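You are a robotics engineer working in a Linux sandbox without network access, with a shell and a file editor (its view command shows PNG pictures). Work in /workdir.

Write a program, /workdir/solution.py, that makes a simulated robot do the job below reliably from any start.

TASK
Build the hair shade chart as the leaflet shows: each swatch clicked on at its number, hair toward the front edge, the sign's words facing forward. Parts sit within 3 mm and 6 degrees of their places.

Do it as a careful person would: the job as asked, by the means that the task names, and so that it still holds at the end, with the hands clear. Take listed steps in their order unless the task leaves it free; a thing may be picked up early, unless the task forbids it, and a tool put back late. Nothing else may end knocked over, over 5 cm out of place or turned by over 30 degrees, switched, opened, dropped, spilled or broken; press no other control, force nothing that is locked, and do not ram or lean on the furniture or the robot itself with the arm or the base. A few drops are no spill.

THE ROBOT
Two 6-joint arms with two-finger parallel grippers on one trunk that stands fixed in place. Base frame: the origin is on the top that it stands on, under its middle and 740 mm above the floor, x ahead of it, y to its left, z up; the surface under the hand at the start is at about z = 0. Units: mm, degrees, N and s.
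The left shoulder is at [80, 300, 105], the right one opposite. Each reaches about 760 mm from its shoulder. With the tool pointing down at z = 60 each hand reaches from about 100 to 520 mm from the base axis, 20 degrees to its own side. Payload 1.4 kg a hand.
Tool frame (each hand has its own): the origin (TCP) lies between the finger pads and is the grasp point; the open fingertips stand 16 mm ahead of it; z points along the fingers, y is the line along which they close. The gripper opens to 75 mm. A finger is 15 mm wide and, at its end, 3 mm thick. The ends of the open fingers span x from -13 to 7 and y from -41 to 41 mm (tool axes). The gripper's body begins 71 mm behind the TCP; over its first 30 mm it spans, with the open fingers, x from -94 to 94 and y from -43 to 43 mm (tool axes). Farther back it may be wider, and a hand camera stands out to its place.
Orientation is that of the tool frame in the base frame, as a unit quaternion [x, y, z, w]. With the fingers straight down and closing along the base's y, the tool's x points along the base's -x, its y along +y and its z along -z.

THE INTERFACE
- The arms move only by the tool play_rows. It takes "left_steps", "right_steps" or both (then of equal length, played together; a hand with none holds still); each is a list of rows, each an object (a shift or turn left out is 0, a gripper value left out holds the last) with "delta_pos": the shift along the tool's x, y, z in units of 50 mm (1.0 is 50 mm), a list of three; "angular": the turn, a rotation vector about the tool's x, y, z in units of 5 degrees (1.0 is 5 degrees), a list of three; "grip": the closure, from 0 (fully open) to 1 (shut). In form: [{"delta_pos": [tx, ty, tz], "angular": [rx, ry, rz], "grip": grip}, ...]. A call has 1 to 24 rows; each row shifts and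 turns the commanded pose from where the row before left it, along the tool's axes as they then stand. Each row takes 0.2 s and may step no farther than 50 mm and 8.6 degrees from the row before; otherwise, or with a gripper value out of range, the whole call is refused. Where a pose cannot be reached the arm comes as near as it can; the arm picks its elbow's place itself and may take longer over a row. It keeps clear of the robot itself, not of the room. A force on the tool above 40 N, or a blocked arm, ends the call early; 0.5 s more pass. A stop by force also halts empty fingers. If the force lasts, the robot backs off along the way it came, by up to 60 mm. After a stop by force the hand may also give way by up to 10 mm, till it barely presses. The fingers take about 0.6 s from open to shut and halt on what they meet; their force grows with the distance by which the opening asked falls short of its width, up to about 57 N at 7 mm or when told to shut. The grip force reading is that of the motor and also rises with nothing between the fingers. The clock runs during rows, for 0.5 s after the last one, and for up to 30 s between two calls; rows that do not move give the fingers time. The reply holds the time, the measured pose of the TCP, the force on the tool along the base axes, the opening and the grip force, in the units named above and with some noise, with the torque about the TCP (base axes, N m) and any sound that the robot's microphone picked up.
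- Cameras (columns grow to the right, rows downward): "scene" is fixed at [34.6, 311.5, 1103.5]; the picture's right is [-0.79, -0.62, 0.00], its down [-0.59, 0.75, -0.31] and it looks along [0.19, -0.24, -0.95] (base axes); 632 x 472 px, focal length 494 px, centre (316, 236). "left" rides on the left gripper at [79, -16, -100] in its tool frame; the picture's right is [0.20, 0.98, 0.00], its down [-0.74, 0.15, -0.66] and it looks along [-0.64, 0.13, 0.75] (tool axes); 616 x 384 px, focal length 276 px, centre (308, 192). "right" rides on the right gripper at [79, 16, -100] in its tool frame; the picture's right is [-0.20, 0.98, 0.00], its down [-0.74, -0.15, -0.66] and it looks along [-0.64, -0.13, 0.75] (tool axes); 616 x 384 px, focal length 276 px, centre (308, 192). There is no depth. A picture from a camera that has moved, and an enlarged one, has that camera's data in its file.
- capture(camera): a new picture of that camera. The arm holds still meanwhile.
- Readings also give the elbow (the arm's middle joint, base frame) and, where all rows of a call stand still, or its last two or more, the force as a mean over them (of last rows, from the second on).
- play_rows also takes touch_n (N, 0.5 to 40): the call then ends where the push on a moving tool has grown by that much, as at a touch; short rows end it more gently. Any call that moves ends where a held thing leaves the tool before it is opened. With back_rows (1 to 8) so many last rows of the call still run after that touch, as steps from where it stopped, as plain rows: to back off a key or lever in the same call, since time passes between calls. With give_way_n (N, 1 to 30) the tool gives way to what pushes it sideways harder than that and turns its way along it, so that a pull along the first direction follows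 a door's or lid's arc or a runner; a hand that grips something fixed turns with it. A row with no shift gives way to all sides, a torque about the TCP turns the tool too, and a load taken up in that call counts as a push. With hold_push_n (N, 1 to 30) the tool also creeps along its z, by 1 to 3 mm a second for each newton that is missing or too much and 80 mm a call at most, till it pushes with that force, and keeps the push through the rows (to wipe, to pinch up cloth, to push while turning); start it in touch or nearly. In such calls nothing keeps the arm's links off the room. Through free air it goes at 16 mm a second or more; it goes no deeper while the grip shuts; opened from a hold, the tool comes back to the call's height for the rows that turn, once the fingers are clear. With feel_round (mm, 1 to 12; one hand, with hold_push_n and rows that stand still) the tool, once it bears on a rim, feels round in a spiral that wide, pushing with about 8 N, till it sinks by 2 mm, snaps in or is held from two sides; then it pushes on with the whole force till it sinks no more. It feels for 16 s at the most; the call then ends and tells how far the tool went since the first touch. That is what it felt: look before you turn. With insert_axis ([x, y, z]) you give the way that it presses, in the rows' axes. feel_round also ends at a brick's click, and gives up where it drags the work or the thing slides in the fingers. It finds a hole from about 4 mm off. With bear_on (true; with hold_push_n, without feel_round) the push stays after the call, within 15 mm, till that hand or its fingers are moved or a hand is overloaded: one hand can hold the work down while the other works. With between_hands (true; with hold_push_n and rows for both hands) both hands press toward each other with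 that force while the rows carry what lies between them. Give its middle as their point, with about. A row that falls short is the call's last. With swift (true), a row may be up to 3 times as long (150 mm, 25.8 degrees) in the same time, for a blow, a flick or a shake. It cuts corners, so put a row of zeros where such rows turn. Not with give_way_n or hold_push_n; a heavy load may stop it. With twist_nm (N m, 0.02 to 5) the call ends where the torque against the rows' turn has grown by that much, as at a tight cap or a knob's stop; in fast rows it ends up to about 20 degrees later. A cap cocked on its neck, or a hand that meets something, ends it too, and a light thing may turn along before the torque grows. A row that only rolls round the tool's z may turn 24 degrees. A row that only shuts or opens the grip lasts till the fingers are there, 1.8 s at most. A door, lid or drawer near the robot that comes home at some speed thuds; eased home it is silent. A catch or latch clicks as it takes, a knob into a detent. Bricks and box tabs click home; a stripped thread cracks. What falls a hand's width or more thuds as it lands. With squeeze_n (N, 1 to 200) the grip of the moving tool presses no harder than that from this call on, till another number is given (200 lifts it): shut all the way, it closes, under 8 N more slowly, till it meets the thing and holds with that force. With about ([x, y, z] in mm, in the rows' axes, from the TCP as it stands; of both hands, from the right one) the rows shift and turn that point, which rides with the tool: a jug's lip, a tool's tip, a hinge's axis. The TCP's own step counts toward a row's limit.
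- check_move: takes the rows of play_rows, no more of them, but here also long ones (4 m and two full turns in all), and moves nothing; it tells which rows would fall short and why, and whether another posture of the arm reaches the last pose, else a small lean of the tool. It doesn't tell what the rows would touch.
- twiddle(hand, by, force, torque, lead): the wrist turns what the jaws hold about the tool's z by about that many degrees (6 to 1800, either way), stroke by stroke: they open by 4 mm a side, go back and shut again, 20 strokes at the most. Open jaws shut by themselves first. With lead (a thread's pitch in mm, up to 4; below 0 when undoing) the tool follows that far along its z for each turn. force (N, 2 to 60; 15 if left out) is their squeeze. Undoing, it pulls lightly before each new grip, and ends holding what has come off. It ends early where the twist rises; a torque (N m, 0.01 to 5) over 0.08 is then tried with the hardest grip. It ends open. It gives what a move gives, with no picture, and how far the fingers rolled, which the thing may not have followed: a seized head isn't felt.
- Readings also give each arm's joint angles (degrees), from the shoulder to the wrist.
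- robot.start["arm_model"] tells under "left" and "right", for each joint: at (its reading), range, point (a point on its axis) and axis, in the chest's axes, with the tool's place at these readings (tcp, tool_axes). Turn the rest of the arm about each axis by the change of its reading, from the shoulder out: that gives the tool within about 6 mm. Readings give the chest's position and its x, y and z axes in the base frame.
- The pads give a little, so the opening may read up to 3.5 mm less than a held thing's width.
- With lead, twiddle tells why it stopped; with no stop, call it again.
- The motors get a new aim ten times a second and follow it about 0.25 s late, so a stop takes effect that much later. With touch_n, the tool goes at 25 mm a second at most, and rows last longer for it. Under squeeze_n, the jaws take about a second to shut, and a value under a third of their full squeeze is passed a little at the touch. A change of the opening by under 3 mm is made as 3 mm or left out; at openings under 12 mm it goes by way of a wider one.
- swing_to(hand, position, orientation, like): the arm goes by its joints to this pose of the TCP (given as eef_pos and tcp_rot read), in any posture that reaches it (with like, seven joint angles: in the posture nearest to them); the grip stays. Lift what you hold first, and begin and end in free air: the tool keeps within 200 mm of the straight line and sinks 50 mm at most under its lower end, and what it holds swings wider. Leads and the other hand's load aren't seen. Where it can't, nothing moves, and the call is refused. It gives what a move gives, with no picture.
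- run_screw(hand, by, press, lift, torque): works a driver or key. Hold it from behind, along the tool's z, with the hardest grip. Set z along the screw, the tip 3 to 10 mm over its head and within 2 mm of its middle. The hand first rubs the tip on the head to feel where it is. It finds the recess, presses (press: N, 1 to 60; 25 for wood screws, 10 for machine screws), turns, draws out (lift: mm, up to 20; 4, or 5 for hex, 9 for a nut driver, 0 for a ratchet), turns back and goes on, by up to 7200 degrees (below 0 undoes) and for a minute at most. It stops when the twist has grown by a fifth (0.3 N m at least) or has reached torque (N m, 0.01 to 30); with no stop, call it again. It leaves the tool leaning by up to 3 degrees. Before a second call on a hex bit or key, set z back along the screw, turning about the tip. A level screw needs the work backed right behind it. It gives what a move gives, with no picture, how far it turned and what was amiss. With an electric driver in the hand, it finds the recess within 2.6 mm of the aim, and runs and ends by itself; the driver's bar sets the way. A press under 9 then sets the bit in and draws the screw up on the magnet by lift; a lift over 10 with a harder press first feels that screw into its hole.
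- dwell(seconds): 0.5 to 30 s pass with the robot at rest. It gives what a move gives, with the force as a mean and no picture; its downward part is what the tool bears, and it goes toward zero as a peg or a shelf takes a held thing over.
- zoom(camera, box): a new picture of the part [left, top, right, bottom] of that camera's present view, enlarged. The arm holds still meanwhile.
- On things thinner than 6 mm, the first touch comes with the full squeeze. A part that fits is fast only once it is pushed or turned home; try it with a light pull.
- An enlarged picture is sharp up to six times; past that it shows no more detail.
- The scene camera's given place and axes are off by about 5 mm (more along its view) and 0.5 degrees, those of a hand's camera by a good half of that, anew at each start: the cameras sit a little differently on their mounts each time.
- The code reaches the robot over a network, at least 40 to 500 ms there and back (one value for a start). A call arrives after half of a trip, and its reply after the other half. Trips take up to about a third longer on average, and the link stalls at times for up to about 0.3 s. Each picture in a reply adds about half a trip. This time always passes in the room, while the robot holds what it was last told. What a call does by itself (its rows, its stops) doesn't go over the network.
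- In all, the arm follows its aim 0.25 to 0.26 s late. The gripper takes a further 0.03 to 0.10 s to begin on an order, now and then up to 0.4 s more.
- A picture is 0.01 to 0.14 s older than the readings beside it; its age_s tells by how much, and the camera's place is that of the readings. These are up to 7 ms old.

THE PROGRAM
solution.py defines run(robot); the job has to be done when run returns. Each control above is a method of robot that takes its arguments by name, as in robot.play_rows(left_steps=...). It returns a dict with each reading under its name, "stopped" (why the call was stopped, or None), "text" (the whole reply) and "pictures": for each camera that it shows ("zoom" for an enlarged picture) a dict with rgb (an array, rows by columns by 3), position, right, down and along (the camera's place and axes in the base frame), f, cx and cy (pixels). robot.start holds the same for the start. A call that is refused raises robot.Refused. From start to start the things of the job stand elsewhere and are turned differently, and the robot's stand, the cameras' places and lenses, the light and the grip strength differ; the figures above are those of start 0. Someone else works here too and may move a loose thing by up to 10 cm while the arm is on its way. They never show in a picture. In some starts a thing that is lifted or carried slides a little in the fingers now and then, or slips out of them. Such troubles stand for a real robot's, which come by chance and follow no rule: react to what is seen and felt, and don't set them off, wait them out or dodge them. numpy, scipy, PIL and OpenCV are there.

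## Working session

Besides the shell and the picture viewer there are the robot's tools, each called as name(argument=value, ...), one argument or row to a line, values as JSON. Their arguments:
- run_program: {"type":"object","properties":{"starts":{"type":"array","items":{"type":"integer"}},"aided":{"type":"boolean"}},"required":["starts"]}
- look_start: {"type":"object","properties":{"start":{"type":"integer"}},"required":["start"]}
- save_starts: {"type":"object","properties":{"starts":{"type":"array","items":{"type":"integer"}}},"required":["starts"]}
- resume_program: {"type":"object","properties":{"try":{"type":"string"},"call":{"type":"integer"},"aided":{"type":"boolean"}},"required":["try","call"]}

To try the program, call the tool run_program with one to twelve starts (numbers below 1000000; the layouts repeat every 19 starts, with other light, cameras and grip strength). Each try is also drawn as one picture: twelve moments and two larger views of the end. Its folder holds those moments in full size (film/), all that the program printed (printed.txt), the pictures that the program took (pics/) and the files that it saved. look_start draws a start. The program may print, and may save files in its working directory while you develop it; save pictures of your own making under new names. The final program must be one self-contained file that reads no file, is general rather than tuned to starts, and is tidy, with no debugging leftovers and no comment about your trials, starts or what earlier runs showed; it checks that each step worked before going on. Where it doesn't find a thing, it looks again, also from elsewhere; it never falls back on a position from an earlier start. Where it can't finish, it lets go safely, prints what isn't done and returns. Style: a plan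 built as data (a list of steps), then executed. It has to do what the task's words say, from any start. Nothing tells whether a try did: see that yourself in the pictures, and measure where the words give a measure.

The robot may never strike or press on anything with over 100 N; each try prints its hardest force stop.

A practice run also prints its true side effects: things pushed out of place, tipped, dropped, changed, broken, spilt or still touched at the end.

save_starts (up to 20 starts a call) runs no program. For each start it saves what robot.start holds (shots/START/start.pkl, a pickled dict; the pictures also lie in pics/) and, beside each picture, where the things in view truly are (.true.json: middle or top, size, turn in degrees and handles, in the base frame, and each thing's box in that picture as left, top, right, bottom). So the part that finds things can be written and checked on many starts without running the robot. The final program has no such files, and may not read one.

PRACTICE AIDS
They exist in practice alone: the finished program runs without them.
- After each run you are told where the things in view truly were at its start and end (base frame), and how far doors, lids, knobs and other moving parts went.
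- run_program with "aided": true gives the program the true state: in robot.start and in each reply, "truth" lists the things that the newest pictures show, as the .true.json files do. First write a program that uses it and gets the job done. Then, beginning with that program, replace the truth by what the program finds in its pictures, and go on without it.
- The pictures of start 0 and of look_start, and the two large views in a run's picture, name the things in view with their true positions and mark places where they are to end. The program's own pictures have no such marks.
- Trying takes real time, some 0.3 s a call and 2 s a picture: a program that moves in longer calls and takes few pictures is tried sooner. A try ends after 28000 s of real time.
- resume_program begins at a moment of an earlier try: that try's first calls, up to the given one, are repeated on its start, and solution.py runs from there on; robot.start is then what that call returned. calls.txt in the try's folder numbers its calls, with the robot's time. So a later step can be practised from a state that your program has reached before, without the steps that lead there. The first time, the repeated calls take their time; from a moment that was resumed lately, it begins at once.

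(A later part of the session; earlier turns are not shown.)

View /workdir/v/a.png

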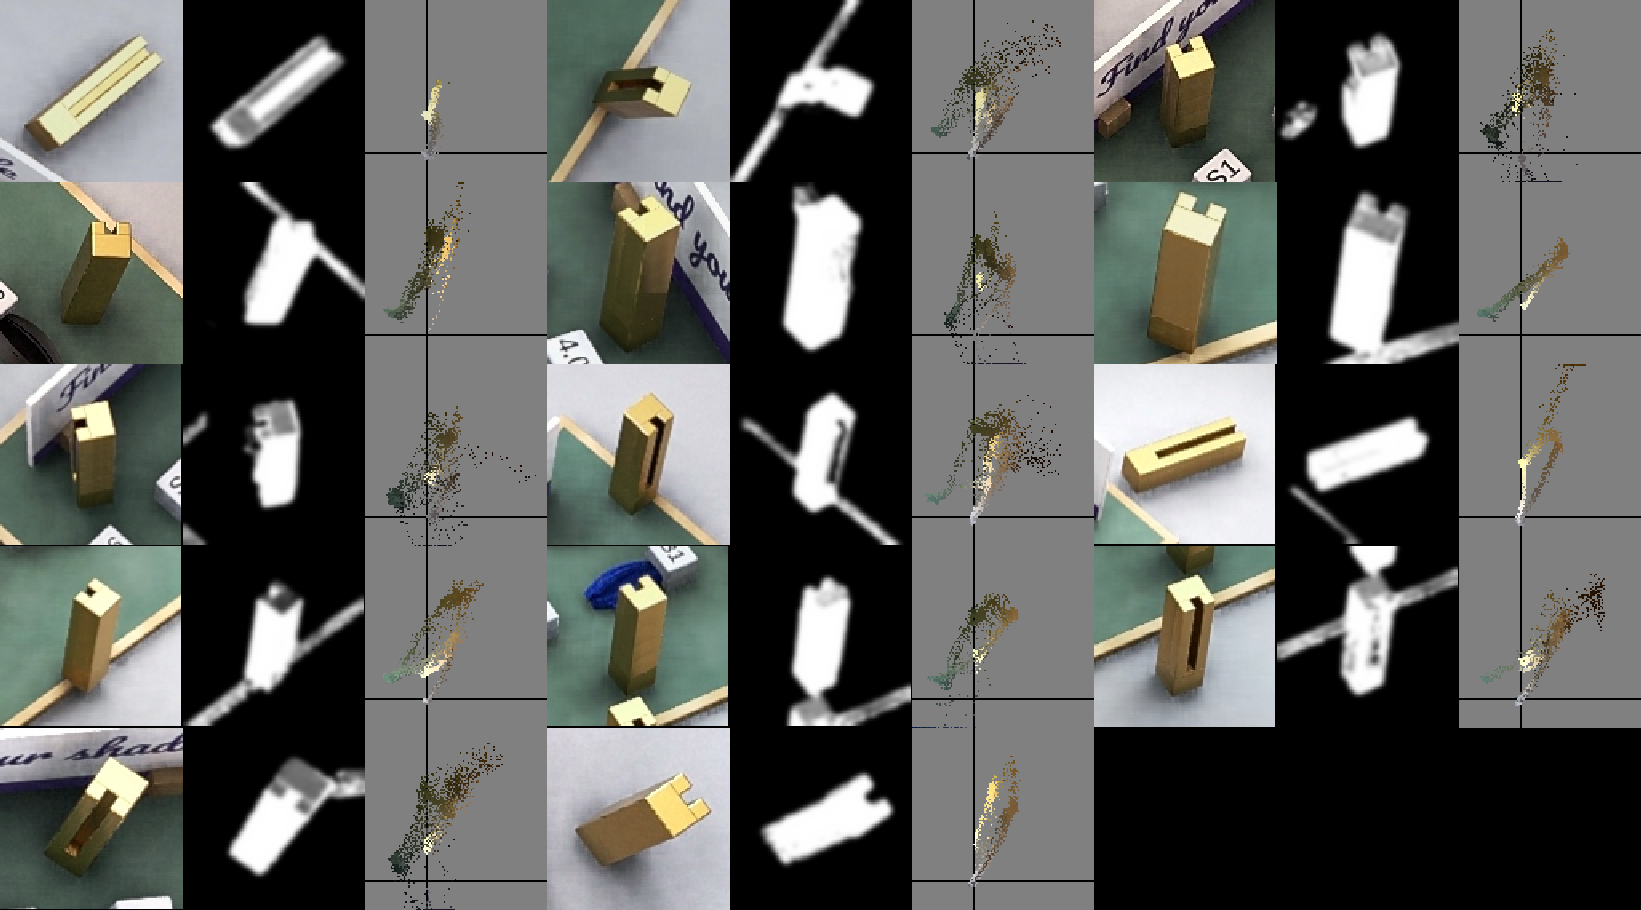

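```bash
cd /workdir && wc -l src/*.py && cat src/a_geom.py src/b_shapes.py src/c_view.py
```

```text
  110 src/a_geom.py
   95 src/b_shapes.py
  279 src/c_view.py
  236 src/d_parts.py
  168 src/e_find.py
  302 src/f_arm.py
  162 src/g_plan.py
  196 src/h_eyes.py
  282 src/i_job.py
 1830 total
import base64
import collections
import copy
import itertools
import zlib

import cv2
import numpy as np
from scipy.optimize import least_squares, linprog
from scipy.spatial.transform import Rotation

# ---------------------------------------------------------------- rigid motions (mm, degrees)


def rotv(v):
    """Rotation matrix of a rotation vector in radians."""
    v = np.asarray(v, float)
    a = np.sqrt(v @ v)
    if a < 1e-12:
        return np.eye(3)
    x, y, z = v / a
    K = np.array([[0, -z, y], [z, 0, -x], [-y, x, 0]])
    return np.eye(3) + np.sin(a) * K + (1 - np.cos(a)) * K @ K


def logr(R):
    return Rotation.from_matrix(R[:3, :3]).as_rotvec()


def Rx(deg):
    return rotv([np.radians(deg), 0, 0])


def Ry(deg):
    return rotv([0, np.radians(deg), 0])


def Rz(deg):
    return rotv([0, 0, np.radians(deg)])


def pose(R=None, p=(0, 0, 0)):
    T = np.eye(4)
    if R is not None:
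        T[:3, :3] = R
    T[:3, 3] = p
    return T


def shift(x=0.0, y=0.0, z=0.0):
    return pose(None, (x, y, z))


def inv(T):
    return np.linalg.inv(T)


def app(T, P):
    """Points moved by a pose, or by each of a stack of poses."""
    return np.asarray(P, float) @ np.swapaxes(T[..., :3, :3], -1, -2) + (T[:3, 3] if T.ndim == 2 else T[..., None, :3, 3])


def norm(v):
    return np.linalg.norm(v, axis=-1)


def unit(v):
    return v / np.maximum(np.linalg.norm(v, axis=-1, keepdims=True), 1e-9)


def wrap(deg):
    return (deg + 180) % 360 - 180


def yaw_of(T):
    return np.degrees(np.arctan2(T[1, 0] - T[0, 1], T[0, 0] + T[1, 1]))


def tilt_of(T):
    return np.degrees(np.arccos(np.clip(T[2, 2], -1, 1)))


def gap(A, B):
    """Distance and angle between two poses."""
    return norm(A[:3, 3] - B[:3, 3]), np.degrees(norm(logr(inv(A) @ B)))


def from_twist(x):
    """Pose of six numbers: a shift and a rotation vector in degrees."""
    return pose(rotv(np.radians(x[3:])), x[:3])


def to_twist(T):
    return np.r_[T[:3, 3], np.degrees(logr(T))]


def between(A, B, s):
    return pose(A[:3, :3] @ rotv(s * logr(inv(A) @ B)), A[:3, 3] + s * (B[:3, 3] - A[:3, 3]))


def turned_about(point, R):
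    return pose(R, point - R @ point)


def grid(*axes):
    return np.stack(np.meshgrid(*axes, indexing="ij"), -1).reshape(-1, len(axes)).astype(float)


DOWN = np.diag([-1.0, 1.0, -1.0])


# ---------------------------------------------------------------- shapes of the parts
# A part's frame has x toward the chart's back, y to its left and z up from its underside.


class Shape:
    """Boxes (x0, x1, y0, y1, z0, z1) and level circles (x, y, z, r), with points on their edges.

    Lines are (points, the way they face). Soft boxes hide and obstruct like the others but have no edges to look for.
    A tube runs along x through oval sections (x, half width, half height, z). It is less exact than the rest:
    an edge's direction is longer than 1 by the millimetres that the edge may be off.
    """

    def __init__(self, boxes, circles=(), soft=(), lines=(), tube=(), step=3.0, bevel=0.6):
        self.boxes = np.array(list(boxes) + list(soft), float).reshape(-1, 3, 2)
        self.lo, self.hi = self.boxes[:, :, 0].min(0), self.boxes[:, :, 1].max(0)
        self.corners = grid(*np.c_[self.lo, self.hi])
        eye, rows = np.eye(3), []
        for box in self.boxes[:len(boxes)]:
            for a, i, j in itertools.product(range(3), range(2), range(2)):
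                b, c = (a + 1) % 3, (a + 2) % 3
                lo, hi = box[a, 0] + 1.2, box[a, 1] - 1.2
                count = max(1, round(min((hi - lo) / step, 9 * np.sqrt(abs(hi - lo)) / step)))
                for s in lo + (hi - lo) * (np.arange(count) + 0.5) / count:
                    point = s * eye[a] + box[b, i] * eye[b] + box[c, j] * eye[c]
                    n1, n2 = (2 * i - 1) * eye[b], (2 * j - 1) * eye[c]
                    full = [self.holds(point + 0.2 * d, len(boxes)) for d in (n1 - n2, n2 - n1, n1 + n2)]
                    if not any(full):
                        rows.append(np.r_[point - bevel * (n1 + n2), eye[a], n1, n2, bevel])
                    elif full[2] and full[0] != full[1]:
                        rows.append(np.r_[point, eye[a], -n1 if full[0] else n1, -n2 if full[1] else n2, 0])
        for x, y, z, r in circles:
            for a in np.linspace(0, 2 * np.pi, max(12, round(6 * r / step)), endpoint=False):
                c, s = np.cos(a), np.sin(a)
                rows.append(np.r_[x + r * c, y + r * s, z, -s, c, 0, eye[2], eye[2], 0])
        for points, facing in lines:
            points = np.array(points, float)
            way = np.r_[0, np.cumsum(norm(np.diff(points, axis=0)))]
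            for s in np.arange(step / 2, way[-1], step):
                a, b = (np.array([np.interp(s + d, way, axis) for axis in points.T]) for d in (-0.3, 0.3))
                rows.append(np.r_[(a + b) / 2, unit(b - a), facing, facing, 0])
        self.skin = np.zeros((0, 1, 9))
        if tube:
            stations, *sizes = np.transpose(tube)
            x, a = np.meshgrid(np.arange(stations[0], stations[-1], 1.6 * step), np.radians(np.arange(0, 360, 6)), indexing="ij")
            wide, high, z = (np.interp(x, stations, size) for size in sizes)
            P = np.stack([x, wide * np.cos(a), z + high * np.sin(a)], -1)
            along, across = np.gradient(P, axis=(0, 1))
            self.skin = np.concatenate([P, 2.4 * unit(along), np.cross(along, across)], -1)
            rows += [np.r_[stations[0] - 1, y, z[0, 0] + high[0, 0] / 2, 2.4 * eye[1], eye[2], -eye[0], 0] for y in np.arange(-4, 4.1, 1)]
        self.edges = np.array(rows).reshape(-1, 13)

    def holds(self, point, count):
        boxes = self.boxes[:count]
        return bool(((point > boxes[:, :, 0]) & (point < boxes[:, :, 1])).all(1).any())

    def outline(self, eye):
        """The edges that face an eye, in the shape's frame: points, directions, and points just clear of them."""
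        P, D, N1, N2, r = np.split(self.edges, [3, 6, 9, 12], axis=1)
        ray = unit(eye - P)
        f1, f2 = (ray * N1).sum(1), (ray * N2).sum(1)
        mid, side = unit(N1 + N2), unit(np.cross(ray, D))
        side *= np.sign((side * mid).sum(1))[:, None]
        crease = np.minimum(f1, f2) > 0
        P = P + r * np.where(crease[:, None], mid, side)
        seen = np.where(crease, np.minimum(f1, f2) > 0.08, np.maximum(f1, f2) > 0)
        slant = ((eye - self.skin[..., :3]) * self.skin[..., 6:]).sum(-1)
        rim = self.skin[slant * np.roll(slant, 1, 1) < 0]
        rim[:, 6:] = rim[:, :3] + 18 * unit(eye - rim[:, :3])
        return np.hsplit(np.vstack([np.c_[P, D, P + 0.9 * mid][seen], rim]), 3)

    def hides(self, eye, P, grow=0.0):
        """Which points lie behind or within the shape, seen from an eye."""
        d = eye - P
        d = 1 / np.where(np.abs(d) < 1e-9, 1e-9, d)[:, None]
        a = (self.boxes[:, :, 0] - grow - P[:, None]) * d
        b = (self.boxes[:, :, 1] + grow - P[:, None]) * d
        near, far = np.minimum(a, b).max(2), np.maximum(a, b).min(2)
        return ((near < far) & (far > 0) & (near < 1)).any(1)

    def distance(self, P):
        """Signed distance of points to the shape."""
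        d = np.maximum(self.boxes[:, :, 0] - P[:, None], P[:, None] - self.boxes[:, :, 1])
        return (norm(np.maximum(d, 0)) + np.minimum(d.max(2), 0)).min(1)


def block(x, y, dx, dy, z0, z1):
    return (x - dx / 2, x + dx / 2, y - dy / 2, y + dy / 2, z0, z1)


def frame_of(x, y, dx, dy, wall, z0, z1):
    """The four walls of a rectangular rim."""
    return ([block(x + s * (dx - wall) / 2, y, wall, dy, z0, z1) for s in (-1, 1)]
            + [block(x, y + s * (dy - wall) / 2, dx - 2 * wall, wall, z0, z1) for s in (-1, 1)])


# ---------------------------------------------------------------- pictures and edge fitting


def tones(rgb):
    """Lightness and two colour differences, on a log scale."""
    return np.log(rgb + 0.08) @ np.float32([[1 / 3, 1, 0], [1 / 3, -1, -1], [1 / 3, 0, 1]])


class View:
    """One picture with its camera's pose T and a mask of what the robot itself covers."""

    BINS = 8

    def __init__(self, pic):
        self.rgb = np.ascontiguousarray(pic["rgb"], np.uint8)
        self.f, self.c = float(pic["f"]), np.array([pic["cx"], pic["cy"]], float) - 0.5
        U, _, V = np.linalg.svd(np.c_[pic["right"], pic["down"], pic["along"]])
        self.T = pose(U @ V, pic["position"])
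        self.size = np.array(self.rgb.shape[1::-1])
        self.covered = np.zeros(self.rgb.shape[:2], np.uint8)
        self.soft = cv2.GaussianBlur(self.rgb.astype(np.float32), (0, 0), 0.7)
        bright = self.soft[::4, ::4].reshape(-1, 3)
        bright = bright[(bright.min(1) > 0.8 * bright.max(1)) & (bright.min(1) > 60) & (bright.max(1) < 250)]
        cast = np.median(bright / bright.mean(1, keepdims=True), 0) if len(bright) else np.ones(3)
        self.white = (cast * np.clip(np.percentile(self.soft[::4, ::4].min(2), 97), 180, 245)).astype(np.float32)
        self._edge_maps, self._likeness = None, {}

    def around(self, P, border=40):
        """The part of this view that shows some points."""
        uv = self.project(P)
        u0, v0 = np.clip(uv.min(0) - border, 0, self.size - 20).astype(int)
        u1, v1 = np.clip(uv.max(0) + border, (u0 + 20, v0 + 20), self.size).astype(int)
        part = copy.copy(self)
        part.rgb, part.soft, part.covered = (a[v0:v1, u0:u1].copy() for a in (self.rgb, self.soft, self.covered))
        part.c, part.size = self.c - (u0, v0), np.array([u1 - u0, v1 - v0])
        part._edge_maps, part._likeness = None, {}
        return part

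    def without(self, parts, grow=0):
        """This view with some (shape, pose) pairs masked."""
        rest = copy.copy(self)
        rest.covered = self.covered.copy()
        for shape, T in parts:
            for box in shape.boxes:
                rest.cover(app(T, grid(*box)), grow)
        return rest

    def project(self, P):
        Q = app(inv(self.T), P)
        return Q[..., :2] / np.maximum(Q[..., 2:], 5) * self.f + self.c

    def onto(self, uv, z):
        """Where pixels meet the level plane at height z."""
        uv = (np.asarray(uv, float) - self.c) / self.f
        d = np.concatenate([uv, np.ones_like(uv[..., :1])], -1) @ self.T[:3, :3].T
        return self.T[:3, 3] + d * (z - self.T[2, 3]) / d[..., 2:]

    def shows(self, uv, border=3):
        inside = ((uv > border) & (uv < self.size - 1 - border)).all(-1)
        ij = np.clip(np.rint(uv), 0, self.size - 1).astype(int)
        return inside & (self.covered[ij[..., 1], ij[..., 0]] == 0)

    def cover(self, P, grow=3):
        """Masks the convex hull of some points."""
        if app(inv(self.T), P)[:, 2].max() > 0:
            hull = cv2.convexHull(np.clip(self.project(P), -2e4, 2e4).astype(np.int32))
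            cv2.fillConvexPoly(self.covered, hull, 1)
            cv2.polylines(self.covered, [hull], True, 1, max(1, int(2 * grow)))

    def colours(self, uv, image=None):
        image = self.soft if image is None else image
        flat = np.clip(uv, -1e4, 1e4).astype(np.float32).reshape(-1, 2)
        count = len(flat)
        flat = np.resize(flat, (count // 1000 + 1, 1000, 2))
        out = cv2.remap(image, flat, None, cv2.INTER_LINEAR, borderMode=cv2.BORDER_REPLICATE)
        return out.reshape((-1,) + image.shape[2:])[:count].reshape(uv.shape[:-1] + image.shape[2:])

    def likeness(self, colour, scale):
        """How much each pixel looks like a colour, from 0 to 255. The scale is in pixels a millimetre.

        The colour of a small thing counts for less where it fills a wide area.
        """
        if colour not in self._likeness:
            like = self.inkiness(scale) if colour == INK else cv2.GaussianBlur(self.tint(colour), (0, 0), 1.2 * scale)
            if colour not in (INK, GOLD, WHITE, SLATE, GREEN):
                like *= np.minimum(1, 1.15 - cv2.blur(like, (int(70 * scale) + 1,) * 2))
            self._likeness[colour] = np.uint8(255 * like)
        return self._likeness[colour]

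    def inkiness(self, scale):
        """How much fine dark print on a light ground there is round each pixel."""
        grey = (self.soft / self.white).max(2)
        stroke, patch = (cv2.getStructuringElement(cv2.MORPH_ELLIPSE, (2 * int(r * scale) + 3,) * 2) for r in (1.8, 5.5))
        paper = cv2.morphologyEx(grey, cv2.MORPH_CLOSE, stroke)
        broad = cv2.morphologyEx(paper, cv2.MORPH_OPEN, patch) > 0.6
        return np.minimum(1, 12 * cv2.GaussianBlur(np.maximum(paper - grey - 0.03, 0) * broad, (0, 0), 2.5 * scale))

    def tint(self, colour):
        """How near each pixel is to a colour. Gold mirrors its surroundings, so only its hue counts."""
        if "tones" not in self._likeness:
            self._likeness["tones"] = tones(self.soft / self.white)
        seen = self._likeness["tones"]
        if colour == GOLD:
            red, yellow = seen[..., 1], -seen[..., 2]
            return np.clip((yellow - 0.05 - 1.3 * np.abs(red - 0.25 * yellow)) / 0.17, 0, 1)
        light, a, b = tones(np.float32(colour))
        strength, hue = np.hypot(a, b), np.degrees(np.arctan2(b, a))
        spread = (0.3 + 0.15 * min(strength, 1), 0.06 + 0.36 * strength, 0.05 + 0.15 * strength)
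        miss = (seen - np.float32([light, a, b])) @ np.float32(Rx(hue) / spread)
        return 1 / (1 + np.einsum("ijk,ijk->ij", miss, miss) / 6) ** 3

    def faces(self, T, points, normal):
        """How well (0 to 1) some points on a face of a part can be seen."""
        slant = unit(app(inv(T), self.T[:3, 3]) - points.mean(0)) @ normal
        return np.clip(4 * slant - 0.4, 0, 1) * self.shows(self.project(app(T, points))).mean()

    def reads(self, T, points, normal, darkness):
        """How well a face shows a print."""
        uv, weight = self.project(app(T, points)), self.faces(T, points, normal)
        seen = self.shows(uv)
        if weight < 0.2:
            return 0.0
        grey, darkness = self.colours(uv[seen]).mean(1), darkness[seen]
        return weight * (unit(grey.mean() - grey) @ unit(darkness - darkness.mean()) - 0.3)

    def contrast(self, T, points, normal, aside):
        """How well some points of a face stand out from those on both sides of them."""
        mid, left, right = (np.log(self.colours(self.project(app(T, points + s * np.array(aside)))) + 15) for s in (0, 1, -1))
        step = np.median(np.minimum(norm(mid - left), norm(mid - right)) - 0.5 * norm(left - right))
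        return self.faces(T, points, normal) * (np.clip(step / 0.5, 0, 1) - 0.3)

    def edge_maps(self):
        """For each direction, every pixel's distance to the nearest edge of that direction, in quarter pixels."""
        if self._edge_maps is None:
            image = 12 * np.sqrt(cv2.GaussianBlur(self.soft, (0, 0), 0.9) + 12)
            gx, gy = cv2.Sobel(image, cv2.CV_32F, 1, 0), cv2.Sobel(image, cv2.CV_32F, 0, 1)
            best = (gx ** 2 + gy ** 2).argmax(2)[..., None]
            gx, gy = (np.take_along_axis(g, best, 2)[..., 0] for g in (gx, gy))
            thin = cv2.Canny((8 * gx).astype(np.int16), (8 * gy).astype(np.int16), 90, 170, L2gradient=True) > 0
            angle = np.arctan2(gy, gx) / np.pi * self.BINS
            half = self.BINS / 2
            blank = (np.uint8(~(thin & (np.abs((angle - k + half) % self.BINS - half) < 1.1))) for k in range(self.BINS))
            self._edge_maps = np.stack([cv2.convertScaleAbs(cv2.distanceTransform(b, cv2.DIST_L2, 3), alpha=4) for b in blank])
        return self._edge_maps

    def edge_gaps(self, uv, normal):
        """How far each pixel is from an edge that runs across its normal."""
        bins = np.rint(np.arctan2(normal[..., 1], normal[..., 0]) / np.pi * self.BINS).astype(int) % self.BINS
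        ij = np.clip(np.rint(uv), 0, self.size - 1).astype(int)
        return self.edge_maps()[bins, ij[..., 1], ij[..., 0]] / 4

    def outline(self, parts, blockers=()):
        """Edge points and directions of (shape, pose) pairs that nothing hides."""
        eye, found = self.T[:3, 3], []
        for shape, T in parts:
            P, D, Q = shape.outline(app(inv(T), eye))
            found.append(np.c_[app(T, P), D @ T[:3, :3].T, app(T, Q)])
        E = np.vstack(found)
        E = E[(np.abs(self.project(E[:, :3]) - self.size / 2) < self.size / 2 + 60).all(1)]
        for group, grow in ((parts, 0.0), (blockers, 1.5)):
            for shape, T in group:
                E = E[~shape.hides(app(inv(T), eye), app(inv(T), E[:, 6:]), grow)]
        return E[:, :3], E[:, 3:6]

    def normals(self, P, D):
        uv = self.project(P)
        along = unit(self.project(P + 0.1 * D) - uv)
        return uv, along[..., ::-1] * [-1, 1]

    def crossings(self, uv, normal, reach):
        """Offsets and strengths (0 to 1) of the edges met along each point's normal."""
        steps = np.arange(-reach - 2, reach + 3.0)
        along = normal[:, ::-1] * [1, -1]
        at = (uv[:, None, None] + steps[:, None, None] * normal[:, None, None]
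              + np.array([-1.5, 0, 1.5])[:, None] * along[:, None, None])
        profile = self.colours(at).mean(2)
        slope = norm(profile[:, 2:] - profile[:, :-2])
        a, b, c = slope[:, :-2], slope[:, 1:-1], slope[:, 2:]
        peak = (b > a) & (b >= c)
        offset = steps[2:-2] + np.where(peak, 0.5 * (a - c) / np.minimum(a - 2 * b + c, -1e-6), 0)
        level = b ** 2 / (profile[:, 2:-2].mean(2) + 12)
        return offset, peak * (level > 0.25) * level / (level + 1.5)


class Fit:
    """How far some parts must be moved (a world motion) to lie on the edges of the pictures."""

    def __init__(self, move, twist, score, count, cov):
        self.move, self.twist, self.score, self.count, self.cov = move, twist, score, count, cov


def refine(views, outlines, frame, sigma, twist, widths=(4.0, 2.5, 1.5, 1.0, 0.8)):
    """Draws outlines onto edges. The twist is taken in the frame and held near zero by sigma."""
    prior, back = np.diag(1 / np.maximum(sigma, 1e-3) ** 2), inv(frame)
    twist, H, hits, count = np.array(twist, float), prior, 0.0, 0
    for width in widths:
        move, rows = frame @ from_twist(twist) @ back, []
        centre = app(move, frame[:3, 3])
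        for view, (P, D) in zip(views, outlines):
            P = app(move, P)
            uv, normal = view.normals(P, D @ move[:3, :3].T)
            ok = view.shows(uv)
            if ok.sum() < 4:
                continue
            P, uv, normal = P[ok], uv[ok], normal[ok]
            Q = app(inv(view.T), P)
            pull = np.c_[normal, -(normal * Q[:, :2]).sum(1) / Q[:, 2]] * view.f / Q[:, 2:] @ view.T[:3, :3].T
            J = np.c_[pull @ frame[:3, :3], np.radians(np.cross(P - centre, pull) @ frame[:3, :3])]
            rows.append((J, np.maximum(width, (norm(D[ok]) - 1) * view.f / Q[:, 2]), *view.crossings(uv, normal, int(2.5 * width + 2))))
        if not rows:
            return Fit(np.eye(4), np.zeros(6), 0.0, 0, np.linalg.inv(prior))
        J, slack, offset, strength = (np.concatenate(column) for column in zip(*rows))
        step, index = np.zeros(6), np.arange(len(J))
        for _ in range(4):
            miss = offset - (J @ step)[:, None]
            weight = strength * np.exp(-0.5 * (miss / slack[:, None]) ** 2)
            pick = weight.argmax(1)
            w = weight[index, pick] / (1.5 * slack) ** 2
            H = J.T @ (J * w[:, None]) + prior
            step = np.linalg.solve(H, J.T @ (w * offset[index, pick]) - prior @ twist)
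        twist += step
        hits, count = weight[index, pick].sum(), len(J)
    return Fit(frame @ from_twist(twist) @ back, twist, hits / max(count, 1), count, np.linalg.inv(H))


def fit(views, parts, frame, sigma, blockers=(), tries=1500, keep=6):
    """Searches the motions that sigma allows for the one that best lays the parts on the edges."""
    sigma, back = np.array(sigma, float), inv(frame)
    outlines = [view.outline(parts, blockers) for view in views]
    rng = np.random.default_rng(0)
    probes = []
    for view, (P, D) in zip(views, outlines):
        uv, normal = view.normals(P, D)
        some = rng.permutation(np.flatnonzero(view.shows(uv)))[:160]
        probes.append((view, app(back, P[some]), normal[some]))

    def rate(twists, width):
        turns = Rotation.from_rotvec(twists[:, 3:], degrees=True).as_matrix()
        total = np.zeros(len(twists))
        for view, P, normal in probes:
            uv = view.project(app(frame, P @ turns.transpose(0, 2, 1) + twists[:, None, :3]))
            total += np.where(view.shows(uv), np.maximum(0, 1 - view.edge_gaps(uv, normal) / width), 0.2).sum(1)
        return total

    seeds = [np.zeros(6)]
    if tries:
        twists = rng.normal(size=(tries, 6)) * sigma
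        twists = twists[np.argsort(-rate(twists, 10))[:3 * keep]]
        for spread, width in ((0.4, 8), (0.25, 6), (0.15, 4)):
            brood = twists[:, None] + spread * sigma * rng.normal(size=(len(twists), 30, 6))
            brood[:, 0] = twists
            marks = rate(brood.reshape(-1, 6), width).reshape(len(twists), -1)
            twists = brood[np.arange(len(twists)), marks.argmax(1)][np.argsort(-marks.max(1))]
        seeds += list(twists[:keep])
    fits = [refine(views, outlines, frame, sigma, seed) for seed in seeds]
    most = max(f.count for f in fits)
    best = max(fits, key=lambda f: (f.score * f.count + 0.25 * (most - f.count)) / max(most, 1)
               - 0.002 * ((f.twist / np.maximum(sigma, 1e-3)) ** 2).sum())
    moved = [(shape, best.move @ T) for shape, T in parts]
    outlines = [(app(inv(best.move), P), D @ best.move[:3, :3])
                for P, D in (view.outline(moved, blockers) for view in views)]
    return refine(views, outlines, frame, sigma, best.twist, (2.0, 1.2, 0.8, 0.8))


def stitch(whole, tiles, scale):
    """Joins enlarged pictures of one camera into a single large one, in the tones of the whole picture."""
    height, width = (int(n * scale) for n in whole["rgb"].shape[:2])
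    coarse = cv2.resize(np.asarray(whole["rgb"], np.uint8), (width, height), interpolation=cv2.INTER_CUBIC)
    out = dict(whole, rgb=coarse.copy(), f=whole["f"] * scale, cx=whole["cx"] * scale, cy=whole["cy"] * scale)
    for pic in tiles:
        k = out["f"] / pic["f"]
        M = np.array([[k, 0, out["cx"] - 0.5 - k * (pic["cx"] - 3.5)], [0, k, out["cy"] - 0.5 - k * (pic["cy"] - 3.5)]])
        rgb = np.asarray(pic["rgb"], np.uint8)[3:-3, 3:-3]
        same = cv2.warpAffine(coarse, M, rgb.shape[1::-1], flags=cv2.WARP_INVERSE_MAP, borderMode=cv2.BORDER_REPLICATE)
        wanted, found = (cv2.blur(cv2.blur(np.float32(image), (81, 81)), (81, 81)) + 1 for image in (same, rgb))
        cv2.warpAffine(np.uint8(np.clip(rgb * wanted / found, 0, 255)), M, (width, height), out["rgb"], borderMode=cv2.BORDER_TRANSPARENT)
    return out
```

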